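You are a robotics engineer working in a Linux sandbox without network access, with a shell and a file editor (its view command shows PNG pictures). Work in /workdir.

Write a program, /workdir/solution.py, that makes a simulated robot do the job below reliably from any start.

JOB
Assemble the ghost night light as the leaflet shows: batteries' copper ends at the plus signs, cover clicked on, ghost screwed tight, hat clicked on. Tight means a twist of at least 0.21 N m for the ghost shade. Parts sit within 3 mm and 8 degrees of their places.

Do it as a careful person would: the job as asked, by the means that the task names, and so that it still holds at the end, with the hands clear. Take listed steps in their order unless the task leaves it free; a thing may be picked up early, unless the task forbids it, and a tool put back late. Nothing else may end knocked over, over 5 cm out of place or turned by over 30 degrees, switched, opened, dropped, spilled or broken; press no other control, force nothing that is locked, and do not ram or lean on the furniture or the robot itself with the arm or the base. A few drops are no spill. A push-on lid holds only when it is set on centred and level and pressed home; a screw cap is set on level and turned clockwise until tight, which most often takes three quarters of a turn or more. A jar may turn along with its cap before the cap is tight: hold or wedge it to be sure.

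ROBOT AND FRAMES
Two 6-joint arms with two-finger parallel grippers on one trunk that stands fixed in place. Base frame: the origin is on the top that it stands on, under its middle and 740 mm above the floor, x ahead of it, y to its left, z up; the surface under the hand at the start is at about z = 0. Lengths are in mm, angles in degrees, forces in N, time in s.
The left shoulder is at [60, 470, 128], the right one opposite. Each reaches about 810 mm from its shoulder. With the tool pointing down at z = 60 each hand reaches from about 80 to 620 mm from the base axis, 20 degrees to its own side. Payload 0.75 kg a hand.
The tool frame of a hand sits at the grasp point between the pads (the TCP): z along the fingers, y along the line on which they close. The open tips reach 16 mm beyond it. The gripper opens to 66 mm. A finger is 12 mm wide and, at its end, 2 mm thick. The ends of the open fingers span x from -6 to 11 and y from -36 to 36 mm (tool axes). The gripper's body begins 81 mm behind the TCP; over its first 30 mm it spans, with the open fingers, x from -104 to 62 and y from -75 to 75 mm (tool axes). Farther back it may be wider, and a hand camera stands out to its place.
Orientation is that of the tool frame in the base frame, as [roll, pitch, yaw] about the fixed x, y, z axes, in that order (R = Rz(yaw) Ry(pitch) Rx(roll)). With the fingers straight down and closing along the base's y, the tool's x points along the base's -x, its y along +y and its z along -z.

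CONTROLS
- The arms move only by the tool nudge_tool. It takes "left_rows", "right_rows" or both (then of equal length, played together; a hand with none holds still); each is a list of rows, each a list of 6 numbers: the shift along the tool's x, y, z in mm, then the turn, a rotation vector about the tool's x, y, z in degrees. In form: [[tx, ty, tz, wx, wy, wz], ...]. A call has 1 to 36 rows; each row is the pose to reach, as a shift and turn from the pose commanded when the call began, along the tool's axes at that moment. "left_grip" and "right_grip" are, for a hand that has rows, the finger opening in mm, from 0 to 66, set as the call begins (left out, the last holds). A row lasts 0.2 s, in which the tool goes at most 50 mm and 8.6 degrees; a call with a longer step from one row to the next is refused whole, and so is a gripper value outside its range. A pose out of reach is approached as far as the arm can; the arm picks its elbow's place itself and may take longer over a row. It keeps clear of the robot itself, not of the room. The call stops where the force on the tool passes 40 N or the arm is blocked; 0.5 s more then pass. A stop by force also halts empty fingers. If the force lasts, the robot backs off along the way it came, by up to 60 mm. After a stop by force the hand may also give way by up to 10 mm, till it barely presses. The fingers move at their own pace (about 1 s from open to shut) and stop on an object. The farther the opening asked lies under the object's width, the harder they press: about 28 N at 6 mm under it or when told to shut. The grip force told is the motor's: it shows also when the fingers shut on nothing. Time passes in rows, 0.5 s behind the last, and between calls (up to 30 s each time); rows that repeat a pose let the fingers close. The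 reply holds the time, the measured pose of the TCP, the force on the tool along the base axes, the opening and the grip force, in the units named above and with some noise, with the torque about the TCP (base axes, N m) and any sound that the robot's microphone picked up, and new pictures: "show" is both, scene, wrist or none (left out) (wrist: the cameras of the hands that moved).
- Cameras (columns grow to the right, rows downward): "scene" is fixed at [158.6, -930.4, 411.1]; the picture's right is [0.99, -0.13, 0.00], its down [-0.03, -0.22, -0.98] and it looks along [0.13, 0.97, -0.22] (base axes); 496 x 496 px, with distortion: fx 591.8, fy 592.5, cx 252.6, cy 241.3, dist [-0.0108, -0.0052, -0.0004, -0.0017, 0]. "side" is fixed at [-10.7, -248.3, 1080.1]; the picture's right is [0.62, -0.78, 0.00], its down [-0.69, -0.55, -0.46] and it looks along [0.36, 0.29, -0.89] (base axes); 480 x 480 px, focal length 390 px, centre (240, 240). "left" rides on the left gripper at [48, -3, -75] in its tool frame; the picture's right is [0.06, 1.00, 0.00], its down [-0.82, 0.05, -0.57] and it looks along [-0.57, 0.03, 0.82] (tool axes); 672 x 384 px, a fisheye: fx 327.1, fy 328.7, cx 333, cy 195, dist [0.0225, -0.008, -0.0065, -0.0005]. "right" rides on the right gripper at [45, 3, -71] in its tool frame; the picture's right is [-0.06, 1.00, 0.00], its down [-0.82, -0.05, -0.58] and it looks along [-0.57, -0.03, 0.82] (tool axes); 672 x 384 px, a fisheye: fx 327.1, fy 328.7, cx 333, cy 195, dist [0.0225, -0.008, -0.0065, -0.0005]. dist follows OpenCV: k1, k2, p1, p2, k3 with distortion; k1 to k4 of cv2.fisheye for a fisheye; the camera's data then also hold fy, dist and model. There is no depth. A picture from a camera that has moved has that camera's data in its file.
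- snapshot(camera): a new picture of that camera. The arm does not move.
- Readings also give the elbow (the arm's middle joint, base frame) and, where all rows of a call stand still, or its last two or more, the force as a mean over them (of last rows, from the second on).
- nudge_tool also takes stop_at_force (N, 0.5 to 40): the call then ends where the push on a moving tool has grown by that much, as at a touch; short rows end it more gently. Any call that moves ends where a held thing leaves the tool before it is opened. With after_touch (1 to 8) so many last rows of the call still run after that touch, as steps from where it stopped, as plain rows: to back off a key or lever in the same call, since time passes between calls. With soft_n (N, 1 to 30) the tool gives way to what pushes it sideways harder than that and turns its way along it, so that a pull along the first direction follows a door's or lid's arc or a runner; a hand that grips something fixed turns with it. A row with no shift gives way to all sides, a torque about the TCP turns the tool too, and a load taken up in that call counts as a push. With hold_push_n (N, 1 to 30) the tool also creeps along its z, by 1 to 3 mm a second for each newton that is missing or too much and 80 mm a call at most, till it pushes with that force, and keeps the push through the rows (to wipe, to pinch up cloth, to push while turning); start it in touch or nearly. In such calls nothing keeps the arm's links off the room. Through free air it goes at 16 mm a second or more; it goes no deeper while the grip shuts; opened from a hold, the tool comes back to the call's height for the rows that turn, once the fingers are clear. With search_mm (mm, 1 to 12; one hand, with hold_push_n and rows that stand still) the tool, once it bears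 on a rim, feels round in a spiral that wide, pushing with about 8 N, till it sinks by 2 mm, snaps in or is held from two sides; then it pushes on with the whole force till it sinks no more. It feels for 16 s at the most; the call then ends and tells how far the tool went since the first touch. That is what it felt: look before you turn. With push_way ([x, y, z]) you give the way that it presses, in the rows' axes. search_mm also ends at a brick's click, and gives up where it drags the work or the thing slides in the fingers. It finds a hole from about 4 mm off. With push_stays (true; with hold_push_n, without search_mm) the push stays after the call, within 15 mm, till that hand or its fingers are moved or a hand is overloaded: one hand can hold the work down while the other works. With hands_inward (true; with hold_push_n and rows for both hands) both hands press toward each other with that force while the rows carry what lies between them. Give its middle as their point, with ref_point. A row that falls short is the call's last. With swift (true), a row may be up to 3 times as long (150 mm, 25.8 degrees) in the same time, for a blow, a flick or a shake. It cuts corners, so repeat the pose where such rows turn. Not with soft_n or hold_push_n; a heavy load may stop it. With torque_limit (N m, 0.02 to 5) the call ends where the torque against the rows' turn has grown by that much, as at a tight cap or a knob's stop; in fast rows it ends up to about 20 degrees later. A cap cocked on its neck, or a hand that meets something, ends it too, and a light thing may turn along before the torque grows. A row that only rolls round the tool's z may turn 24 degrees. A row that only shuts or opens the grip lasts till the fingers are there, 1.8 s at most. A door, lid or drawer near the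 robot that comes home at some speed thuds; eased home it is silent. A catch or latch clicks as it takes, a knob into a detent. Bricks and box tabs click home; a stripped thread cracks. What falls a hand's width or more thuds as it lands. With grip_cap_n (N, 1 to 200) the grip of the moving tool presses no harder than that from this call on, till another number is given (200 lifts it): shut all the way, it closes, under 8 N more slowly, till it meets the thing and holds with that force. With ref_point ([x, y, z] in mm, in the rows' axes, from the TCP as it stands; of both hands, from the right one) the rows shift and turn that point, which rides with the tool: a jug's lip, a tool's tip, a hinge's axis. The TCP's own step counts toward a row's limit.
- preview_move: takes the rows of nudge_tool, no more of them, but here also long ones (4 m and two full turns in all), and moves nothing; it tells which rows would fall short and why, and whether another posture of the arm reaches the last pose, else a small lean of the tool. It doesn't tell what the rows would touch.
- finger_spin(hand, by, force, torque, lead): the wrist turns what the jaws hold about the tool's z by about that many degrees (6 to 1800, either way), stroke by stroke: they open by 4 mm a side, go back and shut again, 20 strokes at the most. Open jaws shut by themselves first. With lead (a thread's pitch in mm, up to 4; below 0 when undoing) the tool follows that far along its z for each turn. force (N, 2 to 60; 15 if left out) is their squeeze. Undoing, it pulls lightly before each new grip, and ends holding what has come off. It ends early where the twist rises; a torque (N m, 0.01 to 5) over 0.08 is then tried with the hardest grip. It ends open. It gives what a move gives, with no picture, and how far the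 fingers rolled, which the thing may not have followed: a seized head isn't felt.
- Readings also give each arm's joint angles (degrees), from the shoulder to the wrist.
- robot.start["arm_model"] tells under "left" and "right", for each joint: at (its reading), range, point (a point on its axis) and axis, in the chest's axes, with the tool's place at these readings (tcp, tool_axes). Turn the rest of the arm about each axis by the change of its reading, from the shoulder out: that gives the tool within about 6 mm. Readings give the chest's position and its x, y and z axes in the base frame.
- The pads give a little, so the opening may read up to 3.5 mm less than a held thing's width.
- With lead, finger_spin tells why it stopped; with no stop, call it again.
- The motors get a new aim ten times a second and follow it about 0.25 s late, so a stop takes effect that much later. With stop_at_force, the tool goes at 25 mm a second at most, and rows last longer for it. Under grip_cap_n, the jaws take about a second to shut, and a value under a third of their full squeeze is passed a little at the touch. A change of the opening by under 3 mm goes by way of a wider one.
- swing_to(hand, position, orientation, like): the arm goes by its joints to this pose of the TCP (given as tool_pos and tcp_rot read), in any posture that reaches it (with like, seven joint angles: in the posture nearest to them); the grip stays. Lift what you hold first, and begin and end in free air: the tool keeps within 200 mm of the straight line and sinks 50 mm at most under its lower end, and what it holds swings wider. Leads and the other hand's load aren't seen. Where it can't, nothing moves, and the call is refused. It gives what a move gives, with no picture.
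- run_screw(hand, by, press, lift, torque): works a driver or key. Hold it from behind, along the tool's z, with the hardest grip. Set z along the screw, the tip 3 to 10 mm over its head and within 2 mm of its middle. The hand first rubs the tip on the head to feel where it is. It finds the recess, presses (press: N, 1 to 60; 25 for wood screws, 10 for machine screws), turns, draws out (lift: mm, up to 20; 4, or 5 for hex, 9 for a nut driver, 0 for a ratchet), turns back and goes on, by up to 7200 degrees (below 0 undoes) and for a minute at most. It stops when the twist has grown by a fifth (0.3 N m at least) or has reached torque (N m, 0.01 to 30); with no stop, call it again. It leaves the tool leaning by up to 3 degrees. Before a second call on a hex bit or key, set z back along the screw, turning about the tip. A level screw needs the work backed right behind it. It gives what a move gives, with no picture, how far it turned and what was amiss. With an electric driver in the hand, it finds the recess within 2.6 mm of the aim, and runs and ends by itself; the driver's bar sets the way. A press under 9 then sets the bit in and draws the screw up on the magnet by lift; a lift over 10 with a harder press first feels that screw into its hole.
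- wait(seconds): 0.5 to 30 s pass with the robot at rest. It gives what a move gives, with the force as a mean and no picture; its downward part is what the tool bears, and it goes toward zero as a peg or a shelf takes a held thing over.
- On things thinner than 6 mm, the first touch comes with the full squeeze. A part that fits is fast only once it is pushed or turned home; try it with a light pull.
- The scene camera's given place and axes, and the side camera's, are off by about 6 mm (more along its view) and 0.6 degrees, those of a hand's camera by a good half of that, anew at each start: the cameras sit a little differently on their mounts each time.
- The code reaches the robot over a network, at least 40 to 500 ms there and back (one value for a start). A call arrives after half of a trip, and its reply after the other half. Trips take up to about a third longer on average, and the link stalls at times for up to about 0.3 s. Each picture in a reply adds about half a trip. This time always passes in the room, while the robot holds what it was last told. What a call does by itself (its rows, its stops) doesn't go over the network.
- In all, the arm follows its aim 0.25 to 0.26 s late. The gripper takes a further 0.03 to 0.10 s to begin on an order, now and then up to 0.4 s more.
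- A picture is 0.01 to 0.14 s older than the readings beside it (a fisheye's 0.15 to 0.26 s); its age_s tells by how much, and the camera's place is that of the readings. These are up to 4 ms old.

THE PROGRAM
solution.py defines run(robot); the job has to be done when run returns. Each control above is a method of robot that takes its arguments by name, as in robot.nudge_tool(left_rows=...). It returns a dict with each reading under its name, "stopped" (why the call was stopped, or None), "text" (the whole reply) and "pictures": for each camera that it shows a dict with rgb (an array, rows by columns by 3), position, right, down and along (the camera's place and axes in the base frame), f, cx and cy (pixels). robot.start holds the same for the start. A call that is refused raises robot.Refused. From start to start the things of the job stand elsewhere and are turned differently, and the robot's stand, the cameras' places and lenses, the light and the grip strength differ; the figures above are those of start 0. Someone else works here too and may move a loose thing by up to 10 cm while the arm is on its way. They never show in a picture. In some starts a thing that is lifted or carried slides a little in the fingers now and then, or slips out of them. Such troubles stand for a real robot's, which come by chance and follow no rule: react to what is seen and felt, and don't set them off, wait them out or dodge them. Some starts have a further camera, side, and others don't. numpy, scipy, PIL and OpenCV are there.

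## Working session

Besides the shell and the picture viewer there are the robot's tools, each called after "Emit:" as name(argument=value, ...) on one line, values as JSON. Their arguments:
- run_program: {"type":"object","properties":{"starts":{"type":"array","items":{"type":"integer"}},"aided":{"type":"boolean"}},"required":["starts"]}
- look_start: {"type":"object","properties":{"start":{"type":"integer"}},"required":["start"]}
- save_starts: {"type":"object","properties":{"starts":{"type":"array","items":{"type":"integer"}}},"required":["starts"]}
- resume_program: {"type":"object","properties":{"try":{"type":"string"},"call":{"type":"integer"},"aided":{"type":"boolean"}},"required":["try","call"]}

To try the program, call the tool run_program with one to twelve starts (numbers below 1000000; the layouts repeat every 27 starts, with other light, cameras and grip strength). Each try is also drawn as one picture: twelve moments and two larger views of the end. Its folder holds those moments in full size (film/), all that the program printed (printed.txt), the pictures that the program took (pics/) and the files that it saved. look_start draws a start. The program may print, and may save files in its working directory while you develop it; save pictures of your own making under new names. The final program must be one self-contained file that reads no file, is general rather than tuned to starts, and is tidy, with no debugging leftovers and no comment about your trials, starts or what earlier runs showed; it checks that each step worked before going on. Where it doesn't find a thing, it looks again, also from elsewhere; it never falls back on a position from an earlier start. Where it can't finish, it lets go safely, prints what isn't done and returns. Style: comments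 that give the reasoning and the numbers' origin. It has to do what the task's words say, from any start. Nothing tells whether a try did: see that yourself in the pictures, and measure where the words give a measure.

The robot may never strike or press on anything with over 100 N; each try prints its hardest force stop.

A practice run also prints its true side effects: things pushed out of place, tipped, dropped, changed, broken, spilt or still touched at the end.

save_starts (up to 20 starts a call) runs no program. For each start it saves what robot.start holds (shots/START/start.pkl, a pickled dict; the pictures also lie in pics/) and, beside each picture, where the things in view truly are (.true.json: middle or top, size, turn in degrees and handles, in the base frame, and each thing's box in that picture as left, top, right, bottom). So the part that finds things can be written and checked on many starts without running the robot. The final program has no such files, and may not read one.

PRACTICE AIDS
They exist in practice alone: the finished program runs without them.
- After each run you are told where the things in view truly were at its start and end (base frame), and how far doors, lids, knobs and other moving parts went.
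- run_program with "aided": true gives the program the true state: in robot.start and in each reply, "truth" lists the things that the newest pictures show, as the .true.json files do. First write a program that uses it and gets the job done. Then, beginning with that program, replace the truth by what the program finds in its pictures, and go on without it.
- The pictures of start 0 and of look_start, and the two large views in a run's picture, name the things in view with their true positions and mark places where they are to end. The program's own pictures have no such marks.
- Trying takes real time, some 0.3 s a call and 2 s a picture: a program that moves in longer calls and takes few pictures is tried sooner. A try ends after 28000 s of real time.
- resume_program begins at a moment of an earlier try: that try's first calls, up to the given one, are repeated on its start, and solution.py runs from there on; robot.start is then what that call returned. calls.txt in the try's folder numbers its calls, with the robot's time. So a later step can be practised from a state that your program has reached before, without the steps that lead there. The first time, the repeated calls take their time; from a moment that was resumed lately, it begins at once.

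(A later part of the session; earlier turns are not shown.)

```bash
cd /workdir && cat src/60_parts.py src/65_bench.py src/68_grasp.py; cat dev/trace.py dev/y2.py dev/build.sh dev/ed.py
```

```text
# ----------------------------------------------------------------- the parts

class Kind:
    """A kind of thing. `seed` is the colour by which it is first spotted, with that patch's
    area in mm2; `yaws` are the turns to try, within the shape's symmetry; `rest` is the height of
    its origin on the table; `spread` how far a true pose may be from a good guess."""

    def __init__(self, name, shape, seed, yaws, rest, spread, grip_height=0.0, widths=(), openings=()):
        self.name, self.shape, self.seed, self.rest, self.spread = name, shape, seed, rest, spread
        self.lies = [raised(turn(Z * yaw), rest) for yaw in yaws]
        self.grip_height, self.widths, self.openings = grip_height, widths, openings
        self.top = shape.points[:, 2].max()
        self.fallen = None

    def may_fall(self, lies, spread, shape=None, spins=(0,)):
        """How it may lie after a fall: each lie is a tilt, the height of its lowest point and the number of ways to try."""
        self.fallen = Kind(self.name, shape or self.shape, self.seed, (), self.rest, (10, 10, 10, *spread))
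        for (tilt, height, ways), spin in product(lies, spins):
            lie = turn(Y * tilt) @ turn(Z * spin)
            lie = raised(lie, height - lowest(lie, self.shape.points))
            self.fallen.lies += [turn(Z * 360 * way / ways) @ lie for way in range(ways)]


# The grip heights put the fingertips 5 mm under a battery's axis, 2 mm over the cover's plate
# and the hat's brim, and on the ghost's straight wall. Widths are as the gripper reads them.
BASE = Kind("base", base_shape(), ("purple", 7000), range(0, 180, 10), 0, (15, 15, 15, 4, 4, 8))
BATTERY = Kind("battery", BATTERY_SHAPE, ("green", 450), range(0, 360, 15), BATTERY_RADIUS, (8, 8, 1.5, 0.01, 3, 10),
               11, (11, 15), (32, 23))
COVER = Kind("cover", COVER_SHAPE, ("green", 260), range(0, 90, 9), 0, (8, 8, 3, 2, 2, 10), 26, (36, 43), (58,))
GHOST = Kind("ghost", GHOST_SHAPE, None, (0, 13, 27), 0, (8, 8, 1.5, 0.4, 0.4, 10), 64, (46, 56), (66,))
HAT = Kind("hat", HAT_SHAPE, None, (0,), 0, (8, 8, 2, 1, 1, 0.01), 21, (12, 30), (46,))
# On the table, in the frame (12 mm high) or on the base (30 mm), or leaning from one to another.
# On their sides, the ghost is tilted by 96 degrees and the hat by 120.
BATTERY.may_fall([(0, 0, 24), (0, 14, 24), (0, 28, 24)], (0.01, 15, 10))
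COVER.may_fall([(0, 0, 1), (0, 27, 1), (15, 0, 8), (35, 0, 15)], (15, 15, 15), spins=range(0, 90, 15))
GHOST.may_fall([(0, 0, 1), (0, 38, 1), (96, 0, 18)], (15, 15, 0.01), GHOST_SIDE_SHAPE)
HAT.may_fall([(0, 0, 1), (0, 34, 1), (0, 125, 1), (45, 5, 8), (115, 0, 12)], (15, 15, 0.01))


def on_bench(place):
    """In front of the robot and within the left arm's stretch."""
    return place[0] > 20 and 120 < norm(place[:2] - SHOULDER[:2]) < 760


def spot(picture, shape, guess, reach, spread, **options):
    """The shape's true pose if it shows within `reach` pixels of a guess, else None. Things in
    plain sight match by 0.55 or more, an empty place by 0.5 at most."""
    expected = inv(picture.pose) @ guess
    fit = picture.fit(shape, expected, spread, picture.slide(shape, expected, reach)[1], **options)
    return picture.pose @ fit.pose if fit.match > 0.52 and fit.seen > 0.35 else None


def quality(picture, shape, fit):
    """Chance edges reach about 0.3, the things themselves 0.5 to 0.95."""
    if fit.seen < 0.5 or picture.colour_match(shape, fit.pose) < 0.05:
        return 0.0
    return fit.match * picture.slide(shape, fit.pose, 0)[0]


def quality_at(picture, shape, pose):
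    expected = inv(picture.pose) @ pose
    start = picture.slide(shape, expected, 10)[1]
    return quality(picture, shape, picture.fit(shape, expected, (2, 2, 2, 0.3, 0.3, 0.3), start, (4, 3, 2, 2)))


def search(picture, kind):
    """The pose of every such thing that the picture seems to show, the surest first."""
    shape, to_camera, eye = kind.shape, inv(picture.pose), picture.pose[:3, 3]

    def laid(lie, point, pixel):
        point = carry(lie, point)
        return shift(picture.ground(pixel, point[2]) - point) @ lie

    def slid(pose, reach):
        score, found = picture.slide(shape, to_camera @ pose, reach)
        return score, laid(pose, shape.middle, picture.pixels(carry(found, shape.middle)))

    if kind.seed:
        colour, area = kind.seed
        point = next(layer.points.mean(0) for layer in shape.layers if layer.colour == colour)
        pixels = [pixel for pixel, size in picture.blobs(colour)
                  if 0.1 < size * (norm(picture.ground(pixel, point[2]) - eye) / picture.focal[0]) ** 2 / area < 3]
    else:
        point = shape.middle
        pixels = np.mgrid[16:picture.width:40, 12:picture.height:40].reshape(2, -1).T
        pixels = pixels[picture.in_sight(pixels)]
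    rough = []
    for pixel in pixels:
        guesses = [laid(lie, point, pixel) for lie in kind.lies]
        if on_bench(guesses[0][:3, 3]) and norm(guesses[0][:3, 3] - eye) < 620:
            rough.append(max((slid(guess, 22) for guess in guesses), key=first))
    found = []
    for _, pose in sorted(rough, key=first, reverse=True)[:6]:
        fit = picture.fit(shape, to_camera @ slid(pose, 6)[1], kind.spread, reaches=(() if kind.fallen else (14, 12, 10, 7)) + (5, 4, 3, 2, 2))
        found.append((quality(picture, shape, fit), picture.pose @ fit.pose))
    return [pose for score, pose in sorted(found, key=first, reverse=True) if score > 0.38]


def along_sight(pose, eye, height):
    """The pose, moved along the line of sight till its z is `height`."""
    ray = pose[:3, 3] - eye
    return shift(ray * (height - pose[2, 3]) / ray[2]) @ pose


def triangulated_battery(sightings):
    """A battery's pose from pairs of a pose seen and the camera's place. One picture
    tells only the directions to its ends well, as its glossy sides blur its size."""
    ends = []
    for end in (-25 * X, 25 * X):
        rays = unit(np.array([carry(pose, end) - eye for pose, eye in sightings]))
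        across = np.eye(3) - rays[:, :, None] * rays[:, None]
        ends.append(np.linalg.solve(across.sum(0), sum(part @ eye for part, (_, eye) in zip(across, sightings))))
    axis = unit(ends[1] - ends[0])
    slope = np.arcsin(axis[2]) / DEG
    # The slope is good to 1.5 degrees: within twice that, it lies level.
    return shift(np.mean(ends, 0)) @ turn(Z * bearing(axis)) @ turn(Y * -slope * (abs(slope) > 3))


# ----------------------------------------------------------------- the bench

class Trouble(Exception):
    """A step didn't work out, and may be tried again."""


class Stuck(Exception):
    """The job can't be finished."""


# The tallest thing is the ghost on the base (131 mm); with the TCP at this height the fingertips clear it well.
CROSSING_HEIGHT = 190.0
# Place, heading and lean. Between them these views show all that the left arm reaches
# in front of the robot at least twice, and stay short of the leaflets at the back.
LOOKOUTS = [((400, 360, 250), -90, -22), ((390, 150, 230), -90, -12), ((210, 130, 240), -90, -15),
            ((220, 330, 250), -90, -25), ((300, 230, 250), 0, -20), ((320, 230, 230), -180, -10)]
MORE_LOOKOUTS = [((340, 90, 210), -40, -5), ((260, 60, 210), -110, -5), ((240, 200, 210), -170, -5),
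                 ((260, 380, 210), -170, -10), ((300, 360, 220), 70, -10), ((370, 330, 210), 15, -5),
                 ((370, 190, 210), -10, -5)]
# Close views of the base from all sides, as offsets from it: they bring out the wrist's errors.
BASE_VIEWS = [((10, 10, 150), -160, -10), ((0, 0, 155), -90, -20), ((0, 0, 170), 0, -20), ((-25, -25, 150), 40, 0)]


def apart(pose, other):
    return norm(pose[:3, 3] - other[:3, 3])


class Bench:
    """What is known of the things on the table, and the looking that it takes."""

    def __init__(self, hand):
        self.hand = hand
        self.shape = BASE.shape
        self.play = np.eye(4)
        self.loose = []
        self.homes = []
        self.fitted = []
        self.plus_ends = None

    @property
    def base(self):
        """The base as last seen: it has about 1 mm of play in its frame."""
        return self.hand.calibration.base @ self.play

    def cross_to(self, goal, **options):
        """Up, across and down."""
        ends = [raised(pose, CROSSING_HEIGHT - pose[2, 3]) for pose in (self.hand.pose, goal) if pose[2, 3] < CROSSING_HEIGHT]
        self.hand.travel(*ends, goal, **options)

    def carry_to(self, goal, load):
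        """Take a part, whose points in the tool's axes are `load`, slowly and no higher than
        what stands along the way calls for: should it slip, it doesn't fall far."""
        hand, obstacles = self.hand, self.obstacles()
        poses = [hand.pose] + [within_reach(pose) for pose in between(hand.pose, raised(goal, hand.pose[2, 3] - goal[2, 3]), 18)]
        heights = []
        for pose in poses:
            points = carry(pose, np.vstack([load, finger_points(hand.opening), BODY]))
            under = np.max([top * (depth_inside(outline, points[:, :2]) > -15) for outline, top in obstacles], 0)
            # The arm sags by up to 15 mm under its aim.
            heights.append(pose[2, 3] + (under - points[:, 2]).max() + 28)
        # Rise a step early and sink a step late, with no dips on the way.
        heights = np.r_[0, heights, goal[2, 3]]
        heights = np.minimum(np.maximum.accumulate(heights)[2:], np.maximum.accumulate(heights[::-1])[:1:-1])
        hand.travel(*(raised(pose, height - pose[2, 3]) for pose, height in zip(poses, heights)), goal, pace=22)

    def view(self, place, heading, lean, **options):
        try:
            self.cross_to(tool_pose(place, heading, lean), grip=WIDE_OPEN)
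        except Stopped:
            pass
        return self.hand.look(**options)

    def sight_base(self, picture):
        """Find the base in a picture and learn the arm's errors from it. True if it shows."""
        hand, calibration = self.hand, self.hand.calibration
        for kind, seat in self.fitted:
            if kind in (GHOST, HAT):
                picture.hide(kind.shape, inv(picture.pose) @ self.base @ seat)
        if len(calibration.sights) < 6:
            guesses = search(picture, BASE)[:1]
        else:
            guesses = [calibration.base]
        for guess in guesses:
            if calibration.sights:
                if apart(guess, calibration.base) > 70:
                    continue
                guess = guess @ turn(Z * 180 * (guess[:, 0] @ calibration.base[:, 0] < 0))
            start = picture.slide(self.shape, inv(picture.pose) @ guess, 16)[1]
            fit = picture.fit(self.shape, start, (10, 10, 10, 3, 3, 3))
            if fit.match > 0.7 and fit.seen > 0.3:
                calibration.learn(picture.reading, hand.mount @ fit.pose, fit.weight)
                picture.pose = calibration.true(picture.reading) @ hand.mount
                body = picture.fit(Shape(*self.shape.layers[1:]), inv(picture.pose) @ calibration.base,
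                                   (2, 2, 0.3, 0.05, 0.05, 1), fit.pose, (3, 2, 2))
                self.play = level(inv(calibration.base) @ picture.pose @ body.pose, 0)
                return True
        return False

    def survey(self):
        """Find the base, calibrate the arm on it, read its signs and note where the parts lie."""
        hand, calibration = self.hand, self.hand.calibration
        pictures = []
        for count, lookout in enumerate(LOOKOUTS + MORE_LOOKOUTS):
            if count < len(LOOKOUTS) or len(calibration.sights) < 3:
                pictures.append(self.view(*lookout, at_fingers=True))
                self.sight_base(pictures[-1])
        if len(calibration.sights) < 2:
            raise Stuck("the night light's base isn't to be seen")
        for offset, heading, lean in BASE_VIEWS:
            hand.travel(tool_pose(self.base[:3, 3] + offset, heading, lean))
            pictures.append(hand.look())
            self.sight_base(pictures[-1])
        for picture in pictures:
            picture.pose = calibration.true(picture.reading) @ hand.mount
        self.plus_ends = [self.plus_end(x, pictures[-len(BASE_VIEWS):]) for x in (-BED_X, BED_X)]
        self.shape = base_shape(self.plus_ends)
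        for kind, count in ((BATTERY, 2), (COVER, 1), (GHOST, 1), (HAT, 1)):
            self.loose += [(kind, pose) for pose in self.agreed([kind], pictures, count)]
        self.homes = list(self.loose)

    def plus_end(self, x, pictures):
        """The sign of y at a bed's plus sign, which is orange where the other end is not."""
        votes = 0.0
        for picture in pictures:
            pixels = picture.pixels_of(carry(self.base, [[(x + arm, end * SIGN_Y, BASE_TOP + 0.6) for arm in (-2.5, 0, 2.5)]
                                                         for end in (-1, 1)]))
            if picture.in_sight(pixels).all():
                votes += (picture.value_at(picture.log, pixels) @ CONTRASTS["orange"]).mean(1) @ (-1, 1)
        if abs(votes) < 0.15:
            raise Stuck("the plus signs can't be read")
        return np.sign(votes)

    def is_new(self, kind, pose, eye):
        """It rests on the table or on the base, and isn't another part that is already known."""
        known = self.loose + [(other, self.base @ seat) for other, seat in self.fitted]
        return ((abs(lowest(pose, kind.shape.points)) < 12 or norm((pose - self.base)[:2, 3]) < 90)
                and all(apart(along_sight(pose, eye, place[2, 3]), place) > 9 for other, place in known if other.name == kind.name))

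    def agreed(self, kinds, pictures, count=1):
        """Loose things that one picture shows and another one bears out. The drawings on the leaflet
        look like the parts, but don't lie on the table, so two views disagree about them."""
        seen, candidates, found = [], [], []
        for picture in pictures:
            for kind, pose, scores in candidates:
                scores.append(quality_at(picture, kind.shape, pose))
            candidates += [(kind, pose, [0] + [quality_at(other, kind.shape, pose) for other in seen])
                           for kind in kinds for pose in search(picture, kind) if self.is_new(kind, pose, picture.pose[:3, 3])]
            seen.append(picture)
            found = []
            # A fallen thing is fitted with more freedom, which adds about 0.08 to any quality.
            for score, pose in sorted(((max(scores) - 0.08 * (not kind.fallen), pose) for kind, pose, scores in candidates), key=first, reverse=True):
                if score > 0.38 and all(apart(pose, other) > 11 for _, other in found):
                    found.append((score, pose))
            if sum(score > 0.5 for score, _ in found) >= count:
                break
        return [pose for _, pose in found[:count]]

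    def locate(self, kind, near=None):
        """Look for a part anew: first round where it went missing, then everywhere."""
        views = MORE_LOOKOUTS + LOOKOUTS
        if near is not None:
            def how_far(view):
                place, heading, lean = view
                return norm(carry(shift(place) @ turn(Z * heading), X * (110 + 4 * lean))[:2] - near[:2, 3])
            views = sorted(views, key=how_far)
        for _ in range(2):
            for pose in self.agreed([kind, kind.fallen], (self.view(*view) for view in views)):
                return pose
        raise Stuck(f"no loose {kind.name} is to be seen")

    def claim(self, kind, near=None):
        """The pose of the next part to fetch; `near` is where the last try lost it."""
        for i, (other, _) in enumerate(self.loose):
            if other is kind and near is None:
                return self.loose.pop(i)[1]
        return self.locate(kind, near)

    def obstacles(self):
        """Each piece of what stands about, as its outline on the table and its height."""
        things = [(self.shape, self.base)] + [(kind.shape, pose) for kind, pose in self.loose]
        things += [(kind.shape, self.base @ seat) for kind, seat in self.fitted]
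        pieces = [carry(pose, layer.points) for shape, pose in things for layer in shape.layers]
        return [(cv2.convexHull(np.float32(piece[:, :2]))[:, 0], piece[:, 2].max()) for piece in pieces]


# -------------------------------------------------------------------- grasps

# The table, with room for the arm's sag, and the camera mast on the robot's origin, as outline and height.
FIXTURES = [(ring(2000, 0, 4)[:, :2], 8), (ring(55, 0, 12)[:, :2], 1000)]
# Points on the underside of the gripper's body and of its camera, in the tool's axes.
BODY = np.array([(x, y, -81) for x in (-104, -75, -45, -20, 20, 62) for y in (-75, -50, -25, 0, 25, 50, 75)
                 if abs(x) + abs(y) < 131] + [(x, y, -62) for x in (35, 52, 70) for y in (-22, 0, 22)], float)


def finger_points(opening):
    edges = np.linspace(BLADE[[0, 1, 2, 2]], BLADE[[5, 4, 3, 8]], 8).reshape(-1, 3)
    return np.vstack([(np.vstack([edges, KNUCKLE]) + Y * opening / 2) * (1, side, 1) for side in (-1, 1)])


def grasp_at(kind, pose, heading, lean):
    """The tool's pose for gripping a part; a battery is gripped across, whatever the heading."""
    if kind is BATTERY:
        heading += wrapped(bearing(pose[:, 0]) - heading, 180)
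        # One that sticks up out of the base is taken near its upper end.
        pose = pose @ shift(X * np.copysign(15, pose[2, 0]) * (abs(pose[2, 0]) > 0.3))
    if not lean:
        # A single picture tells height to about 2 mm: less than that over the table means on it.
        pose = level(pose, pose[2, 3] if pose[2, 3] > kind.rest + 2 else kind.rest)
    grasp = within_reach(tool_pose(carry(pose, Z * kind.grip_height), heading, lean))
    return grasp @ shift(0, 0, min(lowest(grasp, BLADE) - 3, 0)) if lean else grasp


def crowding(points, margin, obstacles):
    room = min(np.maximum(-depth_inside(outline, points[:, :2]), points[:, 2] - top).min() for outline, top in obstacles)
    # The leaflets stand just behind the parts and lean back by 1 in 2: stick out little that way.
    return 40 * max(1 - room / margin, 0) ** 2 + 0.5 * max((points @ (1, 0, -0.5)).max() - 430, 0)


def grasp_cost(kind, grasp, opening, obstacles):
    if not reachable(grasp):
        return np.inf
    # The fingers are placed to about 2 mm; the body, farther from what is aimed by, less well.
    cost = crowding(carry(grasp, finger_points(opening)), 7, obstacles) + crowding(carry(grasp, BODY), 22, obstacles + FIXTURES)
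    # Slanting jaws would tip an upright part; a battery only rolls between them.
    slant = np.mean([abs(np.arcsin(within_reach(raised(grasp, height))[2, 1])) for height in (0, 50)]) / DEG
    return cost + slant * (0.3 if kind is BATTERY else 6) + 0.03 * abs(joints_for(grasp)[5]) - 0.2 * opening


def choose_grasp(kind, pose, obstacles):
    """The heading, lean and opening that leave most room round the hand. A part that
    leans or lies is taken with level jaws, as nearly from its top as may be."""
    tilt = 0 if kind is BATTERY or tilt_of(pose) < 6 else min(tilt_of(pose), 45)
    if kind is BATTERY:
        ways = [(bearing(pose[:, 0]) + half, 0) for half in (0, 180)]
    elif tilt:
        ways = [(bearing(-side * pose[:, 2]), side * tilt * share) for side in (-1, 1) for share in (1, 0.8, 0.6, 0.4, 0.2)]
    else:
        ways = [(bearing(pose[:3, 3] - SHOULDER) + angle, 0) for angle in range(-160, 161, 10)]
    grasps = [(grasp_at(kind, pose, *way), way) for way in ways]
    cost, *choice = min((grasp_cost(kind, grasp, opening, obstacles) - bool(tilt) * tilt_of(inv(grasp) @ pose), *way, opening)
                        for grasp, way in grasps for opening in kind.openings)
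    if cost == np.inf:
        raise Trouble(f"the {kind.name} lies out of reach")
    return choice


def choose_rest(kind, held, places, obstacles):
    """The tool's pose that stands a part on the table at the roomiest of these places, as upright as
    the hand's room allows: the ghost drops upright by itself from a tilt of 35 degrees, the hat from 65."""
    load = carry(held, kind.shape.points)
    needed = 0 if kind is BATTERY else np.arctan2(-held[0, 2], -held[2, 2]) / DEG
    leans = {np.clip(needed, -most, most) for most in range(30, 80, 10)}
    poses = [within_reach(tool_pose((*place[:2], kind.grip_height), heading, lean))
             for place, heading, lean in product(places, range(0, 360, 20), leans)]
    return min((raised(pose, -lowest(pose, load)) for pose in poses), key=lambda pose: 0.5 * tilt_of(pose @ held)
               + grasp_cost(kind, pose, kind.openings[-1], obstacles) + crowding(carry(pose, load), 25, obstacles))


def centred(kind, held):
    """A part's pose in the hand once the jaws have squared it and pushed it to their middle."""
    axis = held[:3, 0 if kind is BATTERY else 2]
    return moved(held, np.r_[0, -held[1, 3], 0, np.cross(axis, unit(axis * (1, 0, 1))) / DEG])



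# ---- dev tracing
import pickle as _pk
np.set_printoptions(precision=1,suppress=True,linewidth=200)
_LOG=open('log.txt','w');_PICS=[]
def log(*a): print(*[('['+' '.join('%.1f'%v for v in x)+']' if isinstance(x,np.ndarray) and x.ndim==1 else '%.2f'%x if isinstance(x,float) else x) for x in a],file=_LOG,flush=True)
_JOB=[];_STATES={};_SEEN={};_K={k.name:k for k in (BATTERY,COVER,GHOST,HAT)}
def getstate(J):
    h,b=J.hand,J.bench;c=h.calibration
    return dict(job={**{k:v for k,v in vars(J).items() if k not in('hand','bench')},'kind':J.kind and J.kind.name},hand={k:getattr(h,k) for k in('aim','given_mount','mount','snapped','popped')},
      cal=dict(errors=c.errors.copy(),sights=list(c.sights),first_base=c.first_base),bench=dict(play=b.play,plus_ends=b.plus_ends),closed=b.shape is CLOSED_SHAPE,homes=[(k.name,p) for k,p in b.homes],loose=[(k.name,p) for k,p in b.loose],fitted=[(k.name,p) for k,p in b.fitted])
def restore(robot,S):
    if 'left' not in robot.start.get('pictures',{}) or 'left_tool_pos' not in robot.start:
        robot.start={**robot.wait(seconds=.5),'pictures':robot.snapshot(camera='left')['pictures']}
    J=Job(robot);h,b=J.hand,J.bench;vars(J).update(S['job']);J.kind=_K.get(J.kind);vars(h).update(S['hand']);vars(h.calibration).update(S['cal']);vars(b).update(S['bench'])
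    b.shape=CLOSED_SHAPE if S['closed'] else base_shape(b.plus_ends);b.loose=[(_K[k],p) for k,p in S['loose']];b.homes=[(_K[k],p) for k,p in S['homes']];b.fitted=[(_K[k],p) for k,p in S['fitted']];_JOB.append(J);return J
class Spy:
    def __init__(s,robot): s.r=robot;s.start=robot.start;s.Refused=robot.Refused;s.n=0;s.last=robot.start;[_SEEN.setdefault(t['name'],[]).append(t['centre']) for t in robot.start.get('truth',[])]
    def __getattr__(s,name):
        def f(**k):
            if _JOB: _STATES[s.n]=getstate(_JOB[0])
            r=getattr(s.r,name)(**k);s.n+=1;s.last=r
            if name=='snapshot':
                for t in r.get('truth',[]):
                    if all(norm(np.subtract(t['centre'],c))>25 for c in _SEEN.setdefault(t['name'],[])):
                        if len(_SEEN[t['name']])>=1+('batt' in t['name']) and norm(np.subtract(t['centre'],_SEEN.get(NAMES['base'],[[0,0,0]])[0])[:2])>20 and t['name']!='leaflet' and not(_JOB and _JOB[0].held is not None and NAMES[_JOB[0].kind.name]==t['name']): log('MOVED #%d'%s.n,t['name'],t['centre'],t['yaw'],t['tilt'])
                        _SEEN[t['name']].append(t['centre'])
            if name=='snapshot': return r
            o={a:b for a,b in k.items() if not a.endswith('rows')}
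            extra={a:b for a,b in r.items() if a not in s.start and a not in('left_mean force','right_mean force','stops so far') and 'joints allow' not in a and 'stopped' not in a and 'hardest' not in a}
            if 'left_tool_pos' in r:
                log('  #%d t%.0f'%(s.n,r['time']),name[:5],np.array(k['left_rows'][-1]) if 'left_rows' in k else '',o or '','@',np.array(r['left_tool_pos']),'F',np.round(r['left_ft_force']).astype(int).tolist(),'M',np.round(np.array(r['left_moment'])*100).astype(int).tolist(),'g',r['left_grip_width'],r['stopped'] or '',extra or '')
            return r
        return f
_look=Hand.look
def _l(s,*a,**k):
    p=_look(s,*a,**k);p.index=len(_PICS);_PICS.append(dict(call=s.robot.n,reading=p.reading,pose=p.pose,mount=s.mount,opening=s.opening,fits=[]));return p
Hand.look=_l
_fit=Picture.fit
def _name(shape): return next((n for n,v in globals().items() if v is shape),'FINGERS' if isinstance(shape,FingerEdges) else 'base')
def _f(s,shape,expected,spread,*a,**k):
    F=_fit(s,shape,expected,spread,*a,**k);s.lastfit=F
    if hasattr(s,'index'):_PICS[s.index]['fits'].append((_name(shape),expected,F.pose,F.match,F.seen))
    return F
Picture.fit=_f
_spot=spot
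def spot(p,shape,guess,*a,**k):
    r=_spot(p,shape,guess,*a,**k);F=p.lastfit;log('spot',p.index,_name(shape)[:-6],gap(p.pose@F.pose,guess),'z',float((p.pose@F.pose)[2,3]),'m',float(F.match),'s',float(F.seen),'FAIL' if r is None else '');return r
NAMES={'base':'night light base','battery':'green battery','cover':'bulb cover','ghost':'ghost shade','hat':'witch hat'}
def tr(robot,*names): return [(t['centre'],t['yaw'],t['tilt']) for t in robot.last.get('truth',[]) if t['name'] in [NAMES[n] for n in names]]
def wrap(cls,name,after):
    old=getattr(cls,name)
    def f(s,*a,**k):
        try: r=old(s,*a,**k)
        except (Trouble,Stopped) as e:
            if not hasattr(e,'told'): e.told=1;log('TROUBLE in',name,e)
            raise
        after(s,r,*a);return r
    setattr(cls,name,f)
wrap(Bench,'sight_base',lambda s,r,p:log('base',p.index,r,to_step(s.play),*([float(p.lastfit.match),float(p.lastfit.seen)] if hasattr(p,'lastfit') else [])))
wrap(Bench,'survey',lambda s,r:log('SURVEY',to_step(s.base),s.plus_ends,[(k.name,p[:3,3].round().tolist()) for k,p in s.loose]))
wrap(Bench,'locate',lambda s,r,*a:log('LOCATE #%d'%s.hand.robot.n,a[0].name,carry(r,a[0].shape.middle),'t%.0f a%.0f'%(tilt_of(r),bearing(r[:,2])),tr(s.hand.robot,a[0].name)))
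wrap(Job,'fetch',lambda s,r,*a:log('FETCHED',s.kind.name,to_step(turn(Y*180)@s.held),tr(s.hand.robot,s.kind.name)))
wrap(Job,'inspect',lambda s,r:log('held',to_step(turn(Y*180)@s.held),carry(s.hand.pose@s.held,s.kind.shape.middle),[t for t in tr(s.hand.robot,s.kind.name) if t[0][2]>25]))
wrap(Job,'snap_in',lambda s,r,seat,*a:log('LOWER',s.kind.name,r,gap(s.hand.pose@s.held,s.bench.base@seat),tr(s.hand.robot,s.kind.name,'base')))
wrap(Job,'seen_in',lambda s,r,*a:log('CHECKED' if r else 'UNSEEN',s.kind.name,tr(s.hand.robot,s.kind.name)))
for _n in ('insert_battery','close_cover','set_ghost','put_hat','screw_ghost','latch_cover'): wrap(Job,_n,lambda s,r,*a:None)
def dump(): _pk.dump(_PICS,open('pics.pkl','wb'));_pk.dump(_STATES,open('states.pkl','wb'))
wrap(Job,'twist',lambda s,r,*a:log('twist',r,a,s.hand.popped,float(s.turned),tr(s.hand.robot,'ghost','cover')))
_tri=triangulated_battery
def triangulated_battery(S):
    r=_tri(S);log('TRI',float(r[2,3]),float(np.arcsin(r[2,0])/DEG));return r
_cg=choose_grasp
def choose_grasp(k,p,o):
    r=_cg(k,p,o);log('GRASP',k.name,np.array(r,float),'cost',float(grasp_cost(k,grasp_at(k,p,*r[:2]),r[2],o)));return r
_cr=choose_rest
def choose_rest(k,h,pl,o):
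    r=_cr(k,h,pl,o);log('REST',k.name,r[:3,3],'tool tilt %.0f part tilt %.0f'%(180-tilt_of(r),tilt_of(r@h)),joints_for(r));return r
_run=run;_init=Job.__init__
def _i(s,r): _init(s,r);_JOB.append(s)
Job.__init__=_i
def run(robot):
    try: _run(Spy(robot))
    finally: dump()
#!/bin/sh
cd /workdir; cat src/[0-8]*.py > dev/sol.py; cat dev/sol.py "$@" > solution.py
def sub(f,a,b,n=1):
    s=open(f).read();assert a in s,(f,a);open(f,'w').write(s.replace(a,b,n))
def redef(f,name,new,indent='    '):
    """replace a def (with decorators kept) by new text"""
    import re
    s=open(f).read();m=re.search(r'^%sdef %s\(.*?\n(?=\n*(?:%s[^\s]|[^\s]|\Z))'%(indent,name,indent),s,re.S|re.M);assert m,name
    open(f,'w').write(s[:m.start()]+new+s[m.end():])
```

```bash
cd /workdir && cat dev/seq.py dev/lg.sh; ./py dev/seq.py 040 cover 30 | cut -c1-260; cat src/25_models.py
```

```text
# seq.py RUN KIND : the part's believed offset from its seat and the force, through each lowering
from t import *
import re
for r in sorted(glob.glob('runs/%s*'%sys.argv[1])):
    A=pickle.load(open(r+'/states.pkl','rb'));L=open(r+'/log.txt').read().split('\n');print(r)
    for i,l in enumerate(L):
        if l.startswith('LOWER '+sys.argv[2]):
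            j=i-1
            while L[j].startswith('  #'): j-=1
            out=[];low=99
            for k in L[j+1:i]:
                n=int(re.search(r'#(\d+)',k).group(1));p=np.array(re.search(r'@ \[(.*?)\]',k).group(1).split(),float);F=eval(re.search(r'F (\[.*?\])',k).group(1))
                S=A[n];c=Calibration();vars(c).update(S['cal']);R=S['hand'].get('reading')
                if R is None: R=S['hand']['aim'].copy();R[:3,3]=p
                T=inv(c.base@S['bench']['play'])@c.true(R)@A[n-1]['job']['held']
                row=np.array(re.search(r'nudge \[(.*?)\]',k).group(1).split(),float)
                if row[2]<-1: break
                out.append('%.1f,%.1f,%.1f:%d%s%s'%(*T[:3,3],F[2],'*'*('snap' in k),'~'*int(abs(row[2])<.7)))
            print(' ',l.split()[2][0],' '.join(out[-int(sys.argv[3]):]))
#!/bin/sh
# lg.sh RUNPREFIX PATTERN
for r in runs/$1*; do echo "== $r"; grep -E "$2" $r/log.txt | sed 's/\.0,/,/g; s/\.0\]/]/g; s/), (/ /g; s/, /,/g; s/np.float64//g' | cut -c1-${3:-170}; done
runs/040_start30
  F -0.3,-0.4,40.2:6 -1.4,0.1,38.2:6 -0.9,-0.3,35.9:5 -0.4,-0.7,34.2:6 -0.1,-0.4,32.3:6 -0.2,-0.6,30.6:7 -0.1,-0.6,30.3:15 -0.0,-0.3,30.3:10~ -0.0,-0.3,30.2:14 0.2,-0.4,30.2:16 0.5,-0.5,29.9:20
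  F 1.9,-0.1,44.3:-1 -0.0,-1.0,43.4:-1 1.1,0.0,43.4:0 1.1,-0.5,42.7:1 0.9,-1.0,41.4:1 -0.8,-0.6,40.0:2 -0.5,-0.8,39.9:1 0.2,-0.5,38.3:2 -0.3,-0.0,36.2:2 -0.1,-0.2,36.0:2 0.5,-0.5,35.5:4 0.8,0.0,35.0:3 -0.4,-0.5,34.4:5 0.6,-0.5,32.4:7 0.1,0.2,30.1:4 0.0,0.0,29.
  F 3.1,-2.5,44.1:5 2.5,-2.1,42.6:5 -0.4,0.7,38.7:5 0.4,0.2,38.1:6 -0.5,0.2,36.3:6 -0.3,0.1,34.7:6 -0.3,-0.1,32.6:6 -0.5,-0.0,30.7:7 -0.4,-0.0,30.4:13 0.8,-1.3,29.9:12~ 0.9,-1.4,29.8:15 1.1,-1.6,29.7:20
  T 1.7,0.2,47.8:2 1.3,0.4,46.1:3 -0.3,0.2,44.7:3 -0.6,-1.1,44.5:4 -0.2,-1.6,43.7:4 0.3,-0.7,43.6:4 0.5,-0.2,42.9:5 1.0,-0.0,42.0:6 0.6,0.5,40.1:6 -0.1,0.3,38.2:6 -0.6,0.5,36.0:6 -0.2,0.1,32.7:6 -0.7,0.6,31.0:6 -0.4,-0.3,29.2:8 -0.3,-0.7,29.0:10 -0.5,0.9,27.7:
runs/040_start31
  T -1.7,-2.0,40.1:3 -1.4,-1.6,38.0:5 0.2,0.6,35.9:3 0.8,0.6,33.8:5 -0.7,-0.1,31.9:4 -0.4,-0.1,29.8:4 -0.1,-1.0,28.5:6 0.1,-1.3,26.9:5 0.4,-1.8,26.1:8 -0.1,-1.8,24.9:17*
runs/040_start32
  T 0.4,-0.7,40.7:6 -0.2,0.2,38.9:6 -0.5,-1.1,36.5:6 -1.1,-0.4,34.2:6 -1.5,0.6,31.2:5 -1.2,0.5,30.2:7 0.5,-0.0,28.9:6 0.9,0.1,26.6:6 0.8,0.4,25.6:10*
runs/040_start33
  F -0.5,-0.5,39.7:6 -0.6,-0.3,37.7:6 -0.4,-0.3,34.9:5 -0.2,-0.5,33.1:6 -0.4,-0.5,31.7:7 -0.7,-0.2,30.0:8 -0.5,-0.1,29.9:8 -0.4,-0.1,29.9:13 1.8,-0.8,29.9:10~ 1.8,-0.8,29.9:12 1.9,-0.8,29.9:16 2.0,-0.9,29.8:20
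  F -0.4,-2.5,45.8:5 -0.6,-2.2,45.2:2 0.7,0.5,43.7:4 0.8,0.3,43.3:6 -0.5,-0.1,41.0:5 -0.2,-0.2,39.7:6 -0.4,-0.1,35.3:2 -0.7,0.3,34.5:6 0.8,-1.5,32.4:5 0.3,-0.5,30.7:4 0.1,-0.3,29.6:6 0.3,-0.1,29.5:11 0.4,0.2,28.2:9~ 0.6,0.2,28.2:13 0.8,-0.1,27.6:16 1.0,-0.4,27
  F 1.7,-0.7,44.4:2 0.9,0.1,41.6:1 -0.0,-0.5,41.5:1 -0.0,-0.6,41.0:2 0.4,-0.3,40.8:3 0.1,0.1,39.2:3 0.5,-0.3,38.7:4 0.0,-0.1,37.0:4 0.6,-0.4,36.7:6 -0.1,0.4,34.5:5 -0.1,0.6,33.9:5 -0.1,0.3,32.7:4 0.4,-0.5,31.3:8 0.5,-0.7,31.0:15 0.2,-1.0,31.0:10~ 0.3,-1.1,30.9
  F -0.6,-2.2,42.4:6 -0.7,-1.0,39.3:4 0.2,1.0,37.4:5 0.3,0.7,36.2:6 -1.2,0.3,33.9:6 -0.8,0.1,31.1:4 0.9,-1.1,29.9:8 1.2,-1.1,29.6:12 0.3,0.9,29.8:8~ 0.4,0.8,29.8:13 0.8,0.6,29.6:14 1.3,0.1,29.3:18 1.7,-0.2,29.2:20
  F 0.2,0.2,43.1:0 0.4,-0.7,43.3:1 0.6,0.3,40.9:-1 0.6,0.4,40.9:2 1.3,-0.4,40.9:2 0.6,-1.3,39.0:4 0.3,-0.9,38.7:0 -0.3,-0.5,38.0:4 -0.1,-0.2,37.2:6 -0.6,0.2,35.7:6 -0.2,-0.0,33.7:6 1.4,0.5,31.9:6 1.3,0.3,31.7:9 1.0,0.1,31.5:15 -1.1,-0.5,31.4:13~ -1.0,-0.7,31.4
  T 0.5,-0.3,38.4:7 -1.1,-0.8,35.2:4 -0.8,-0.9,34.7:6 0.3,0.3,33.4:6 0.6,-0.3,30.8:6 0.6,-0.4,29.6:12 -2.7,0.0,28.3:4~ -2.2,-0.1,26.8:5 -1.9,-0.3,25.6:8*
runs/040_start34
  T 0.4,0.7,39.5:5 -0.9,-0.2,36.1:5 -0.4,-0.4,35.4:6 0.1,-0.9,32.7:5 1.0,1.0,30.5:5 -0.5,-0.2,27.9:4 -0.2,-0.5,27.3:6 -0.1,-0.4,26.4:9*
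runs/040_start35
  T 1.1,-1.6,43.2:6 -0.3,-0.4,40.1:5 -0.9,0.2,38.2:6 -0.7,-0.0,34.5:5 -0.5,-0.0,31.8:2 -0.3,-1.2,29.8:4 0.3,-1.7,29.6:6 0.3,-0.9,27.6:5 0.5,-0.8,26.4:8 0.7,-0.6,25.7:12*
runs/040_start36
  T 0.9,-0.6,41.2:6 -0.7,0.6,38.2:6 -1.2,-0.5,36.0:5 -0.4,-0.9,34.6:6 0.6,0.2,32.5:3 0.1,0.4,30.5:6 0.1,0.0,28.9:6 0.1,0.1,26.6:7 0.3,0.4,25.9:11*
runs/040_start37
  F -0.2,0.3,38.5:6 -0.4,0.4,36.3:5 -0.3,-0.7,34.2:6 0.2,-0.8,33.0:5 -0.6,0.1,30.3:7 -0.5,-0.1,29.9:12 -0.2,0.2,29.8:11~ -0.1,0.2,29.7:15 0.1,0.0,29.7:19
  F 2.0,-1.4,47.3:5 0.4,-0.4,45.6:2 -0.6,0.8,44.5:6 -0.3,-0.3,42.5:6 -0.5,-0.3,41.2:6 0.9,0.6,39.6:6 0.2,0.4,36.5:6 -0.8,-0.4,34.8:6 -0.8,0.1,32.8:6 -0.2,-0.3,30.8:7 0.1,-0.2,29.5:7 -0.3,-0.0,27.5:7 -0.3,-0.0,27.0:10 0.2,-0.3,26.6:17 0.4,-0.6,26.4:21
  F 2.3,-1.6,48.8:6 0.5,-0.8,46.1:5 -0.1,0.0,43.8:4 -0.4,1.1,42.6:6 -0.1,0.7,40.6:6 -0.1,-0.5,37.5:3 -0.5,0.2,35.5:4 0.0,-0.8,34.1:5 0.1,-0.3,32.5:6 -0.2,0.0,30.4:7 -0.1,-0.1,30.2:11 0.4,-0.1,29.9:10~ 0.5,-0.1,29.9:14 0.8,-0.4,29.9:18 1.3,-0.8,29.7:21
  T 1.0,-2.0,46.8:3 0.4,-1.2,44.9:4 -0.6,-0.3,43.2:4 0.1,0.3,43.2:3 -0.1,-0.4,42.2:6 1.1,-0.6,40.6:6 0.6,-0.2,38.6:4 0.1,0.6,36.8:6 -0.9,0.3,34.9:6 -0.4,-0.2,32.7:6 -0.3,-0.5,31.1:6 -0.2,-0.2,29.0:5 -0.4,-0.2,26.9:7 -0.2,-0.3,26.5:11 0.0,-0.5,26.4:16 -0.1,-0.6
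# The kit's sizes, in mm, measured in the hand camera's pictures.
BASE_TOP = 30.0
BED_X, SIGN_Y = 15.0, 37.6
BATTERY_RADIUS = 7.2
# Heights of the parts' origins in place. The ghost rests on the neck's thread, then runs down it.
BATTERY_SEAT, COVER_SEAT, GHOST_LOOSE, GHOST_SEAT = 16.5, 26.0, 42.0, 34.0
HAT_ON_GHOST = 89.0
THREAD_PITCH = 4.0

FRAME = Layer(slab(57, 57, 0, 12.3), "wood", 72)


def base_shape(plus_ends=None):
    """The open base in its wooden frame. The beds run along y; plus_ends gives, for the
    bed at -x and the one at +x, the sign of y at the plus sign."""
    layers = [FRAME,
              Layer(slab(44, 44, 12, BASE_TOP, chamfer=6.1), "purple", 80, lambda p, eye: p[:, 2] > 14),
              Layer(slab(37.9, 31, BASE_TOP), "hollow", 56, far_wall_shows)]
    for x, end in zip((-BED_X, BED_X), plus_ends or ()):
        layers += [Layer(slab(1.4, 4.2, 30.6, at=(x, -end * SIGN_Y)), "mark", 10),
                   Layer(slab(1.4, 4.2, 30.6, at=(x, end * SIGN_Y)), "orange", 10),
                   Layer(slab(4.2, 1.4, 30.6, at=(x, end * SIGN_Y)), "orange", 10)]
    return Shape(*layers)


def far_wall_shows(points, eye):
    """The hollow is surely darker than the rim only where its wall faces the camera."""
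    outward = np.trunc(points[:, :2] / (37.8, 30.9))
    return ((points[:, :2] - eye[:2]) * outward).sum(1) > 0.08 * eye[2]


class FingerEdges:
    """The straight edges of the fingers' silhouettes, in the tool's axes; y counts
    outward from a pad. Triangulated from pictures at several openings."""

    LINES = [((-25.8, 6.77, -50.6), (-1.4, -0.1, 15.2), 24), ((-1.4, -0.1, 15.2), (7.7, -0.2, 14.9), 5),
             ((7.56, 1.61, 17.4), (18.32, 24.14, -35.6), 20)]
    middle = np.zeros(3)

    def __init__(self, opening):
        self.opening = opening

    def outline(self, eye):
        points, ways = [], []
        for side in (-1, 1):
            for start, end, count in self.LINES:
                start, end = (np.add(point, Y * self.opening / 2) * (1, side, 1) for point in (start, end))
                points.append(np.linspace(start, end, count + 4)[2:-2])
                ways.append(np.tile(unit(start - end) * side, (count, 1)))
        points = np.vstack(points)
        return points, np.vstack(ways), np.full(len(points), COLOURS.index("dark"))


BLADE = np.array([(-1.4, 0, 15.2), (7.7, 0, 15.2), (7.7, 2, 16), (18.3, 24, -35.6), (19.5, 5, -38.5),
                  (-25.8, 6.8, -50.6), (-30, 8, -63), (22, 8, -65), (20, 30, -61)])
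KNUCKLE = np.array([(x, y, z) for x, z in ((18.5, -35.5), (23.5, -41.5), (27, -47.5), (26, -54), (20, -70), (0, -68))
                    for y in (7, 27.5)])


def finger_shapes(opening):
    return [Shape(Layer((part + Y * opening / 2) * (1, side, 1), "dark", 0))
            for part in (BLADE, KNUCKLE) for side in (-1, 1)]


def battery_piece(start, end):
    # The colour fades into the gloss a little short of the true rim.
    return carry(turn(Y * 90), lathe((BATTERY_RADIUS - 0.35, start), (BATTERY_RADIUS - 0.35, end)))


def near_side(points, eye):
    return unit(points[:, :2]) @ unit(eye[:2]) > 0.45


# A battery lies along its x, the copper end toward +x. The other parts stand on their origin.
BATTERY_SHAPE = Shape(
    Layer(battery_piece(-25, 7.9), "green", 56), Layer(battery_piece(7.9, 23.5), "orange", 32),
    side_by_side=True)
COVER_SHAPE = Shape(
    Layer(slab(44, 44, 4, 8, chamfer=6.1), "dark", 90),
    Layer(lathe((20, 8), (20, 22)), "dark", 0),
    Layer(ring(9.6, 22.4), "green", 30))
CLOSED_SHAPE = Shape(
    FRAME, Layer(slab(44, 44, 12, BASE_TOP, chamfer=6.1), "purple", 0),
    *(Layer(layer.points + Z * COVER_SEAT, layer.colour, layer.count) for layer in COVER_SHAPE.layers))
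HAT_SHAPE = Shape(
    Layer(lathe((25.9, 0), (25.9, 2.6)), "dark", 60),
    Layer(lathe((14.7, 2.6), (14.7, 9)), "orange", 30, near_side),
    Layer(lathe((13.2, 9), (0.6, 46.3)), "dark", 40))
# The ghost's hem has nine flutes.
HEM = ring(30.9, 0, 72) * (1 + 0.05 * np.cos(np.arange(72) * np.pi / 4))[:, None]
DOME = lathe((27.6, 30), (26.8, 50), (25, 66), (23.7, 73.9), (22, 77.6), (19.9, 81), (17.2, 84.1), (14.2, 86.8), (7.5, 90.5))
KNOB = Layer(lathe((5, 89.7), (5, 95), (4, 96.5)), "white", 16, lambda p, eye: p[:, 2] > 0)
GHOST_SHAPE = Shape(Layer(HEM, "white", None, near_side), Layer(DOME, "white", 80, lambda p, eye: p[:, 2] > 31), KNOB)
GHOST_SIDE_SHAPE = Shape(KNOB, Layer(np.vstack([ring(31.5, 0), DOME]), "white", 100))
```

```bash
cd /workdir && ./py dev/seq.py 040 hat 7 | cut -c1-200; ./py dev/seq.py 040 battery 5 | cut -c1-200
```

```text
runs/040_start30
  F 0.3,0.5,138.8:6 -0.6,-0.0,136.5:6 -0.8,0.4,134.4:7 -0.4,-0.0,132.5:7 -0.0,-0.6,131.1:7 0.0,-0.5,130.7:5 0.1,-0.4,130.5:15
  T 0.1,-0.1,130.4:9 0.1,0.0,130.3:11 0.3,0.0,130.2:13 0.4,1.0,127.6:7 0.6,0.8,126.3:7 0.6,1.1,124.9:7 0.6,1.1,124.0:7*
runs/040_start31
  T -0.3,0.2,130.5:4 0.6,0.2,128.8:5 0.7,-0.0,128.0:8 -0.1,0.7,126.4:5 -0.6,1.2,125.1:5 -0.0,0.8,124.3:8 -0.1,0.3,122.9:10*
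runs/040_start32
  T -0.4,-0.0,132.2:4 0.7,0.1,132.1:1 0.4,0.5,129.5:3 0.6,0.5,127.7:4 0.6,0.4,126.5:4 0.3,0.6,124.8:4 0.8,0.5,123.4:6*
runs/040_start33
  T -0.8,-0.3,136.6:7 -0.1,1.2,134.6:6 0.4,0.5,133.3:7 0.1,0.0,130.4:10 -1.0,-1.0,128.3:7 -1.4,-0.6,125.3:6 -1.5,-0.2,123.6:6*
runs/040_start34
  T 0.1,0.1,130.2:4 0.5,0.5,128.4:4 0.4,0.4,127.9:4 -0.0,0.3,126.2:4 0.2,-0.0,125.8:5 0.5,-0.2,125.5:7 0.5,0.2,123.8:7*
runs/040_start35
  T 0.2,0.3,129.4:4 0.6,0.0,128.9:5 0.6,0.3,127.2:4 0.6,-0.0,126.1:5 0.6,-0.1,125.6:4 0.5,-0.0,123.9:6 0.6,0.2,123.3:7*
runs/040_start36
  T 0.7,0.9,131.6:4 0.1,0.2,130.7:4 0.6,0.1,130.1:6 0.7,0.6,127.9:5 0.6,0.6,126.8:5 0.3,0.9,125.4:6 -0.1,1.1,124.1:5*
runs/040_start37
  T -0.1,-0.2,133.1:5 0.2,-0.2,131.3:6 0.2,-0.5,129.5:6 0.3,0.7,126.8:5 0.6,1.0,125.3:6 0.8,0.8,125.0:6 0.6,0.8,123.3:6*
runs/040_start30
  T -14.3,0.2,20.9:7 -14.0,0.1,20.1:9 -13.9,-0.1,19.4:11 -14.1,0.1,17.4:11 -14.1,0.2,16.5:11*
  T 15.8,0.5,21.8:12 15.9,0.4,21.3:15 16.1,0.6,20.1:16 15.9,0.5,18.1:15 15.9,0.2,15.9:16*
runs/040_start31
  T -14.6,-1.3,24.9:5 -14.4,-1.2,24.0:7 -14.9,-1.0,23.0:8 -14.7,-0.8,22.1:10 -14.5,-1.1,18.9:10*
  T 15.3,-0.3,22.8:9 15.3,-0.3,22.3:11 15.4,-0.5,20.2:13 15.4,-0.4,19.9:14 15.4,-0.4,18.7:16*
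runs/040_start32
  T -13.8,1.0,21.9:10 -13.8,1.1,20.5:10 -13.8,1.0,20.1:14 -13.9,1.1,19.0:17 -13.8,0.9,17.2:17*
  T 16.0,0.4,21.8:11 15.9,0.3,20.5:14 15.9,0.3,20.1:15 16.1,0.3,18.9:15 16.2,0.1,17.2:14*
runs/040_start33
  T -14.5,-0.4,21.9:7 -14.6,-0.3,20.5:10 -14.4,-0.4,19.7:12 -14.3,-0.4,17.8:12 -14.7,-0.3,16.5:12*
  T 15.5,-0.1,24.1:7 15.2,-0.1,22.9:11 15.1,-0.2,21.7:14 14.1,-0.0,19.1:11 13.8,-0.1,18.2:14*
runs/040_start34
  T -14.4,-1.0,24.1:8 -14.3,-1.1,23.4:9 -13.9,-1.3,22.4:12 -14.2,-1.2,19.7:11 -14.4,-1.3,18.0:11*
  T 14.0,-0.7,22.3:4 15.3,-1.1,21.4:8 15.5,-1.1,20.9:9 15.3,-1.2,19.6:9 15.3,-1.0,17.0:10*
runs/040_start35
  T -14.8,-1.1,22.9:8 -14.8,-1.0,21.2:9 -14.7,-1.2,19.6:9 -14.4,-1.3,18.6:10 -14.4,-1.4,17.1:10*
  T 14.8,-0.6,22.8:7 14.8,-0.6,22.6:8 15.1,-0.9,21.7:11 15.3,-1.1,19.3:10 15.1,-1.2,17.2:11*
runs/040_start36
  T -14.5,-1.2,21.6:6 -14.7,-1.2,20.4:9 -14.6,-1.4,20.1:10 -14.4,-1.3,18.1:11 -14.6,-1.4,16.4:10*
  T 16.7,0.1,20.8:14 16.7,0.1,20.3:15 17.0,0.1,19.7:17 16.8,-0.1,17.8:17 16.6,-0.1,16.3:16*
runs/040_start37
  T -15.3,-1.3,23.2:6 -14.8,-0.7,21.7:9 -15.0,-0.5,21.0:10 -14.7,-0.6,19.4:11 -14.8,-0.7,17.4:10*
  T 15.6,-0.4,22.6:7 15.5,-0.5,21.9:8 15.5,-0.5,20.9:10 15.6,-0.5,20.4:12 15.6,-0.6,17.6:11*
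```

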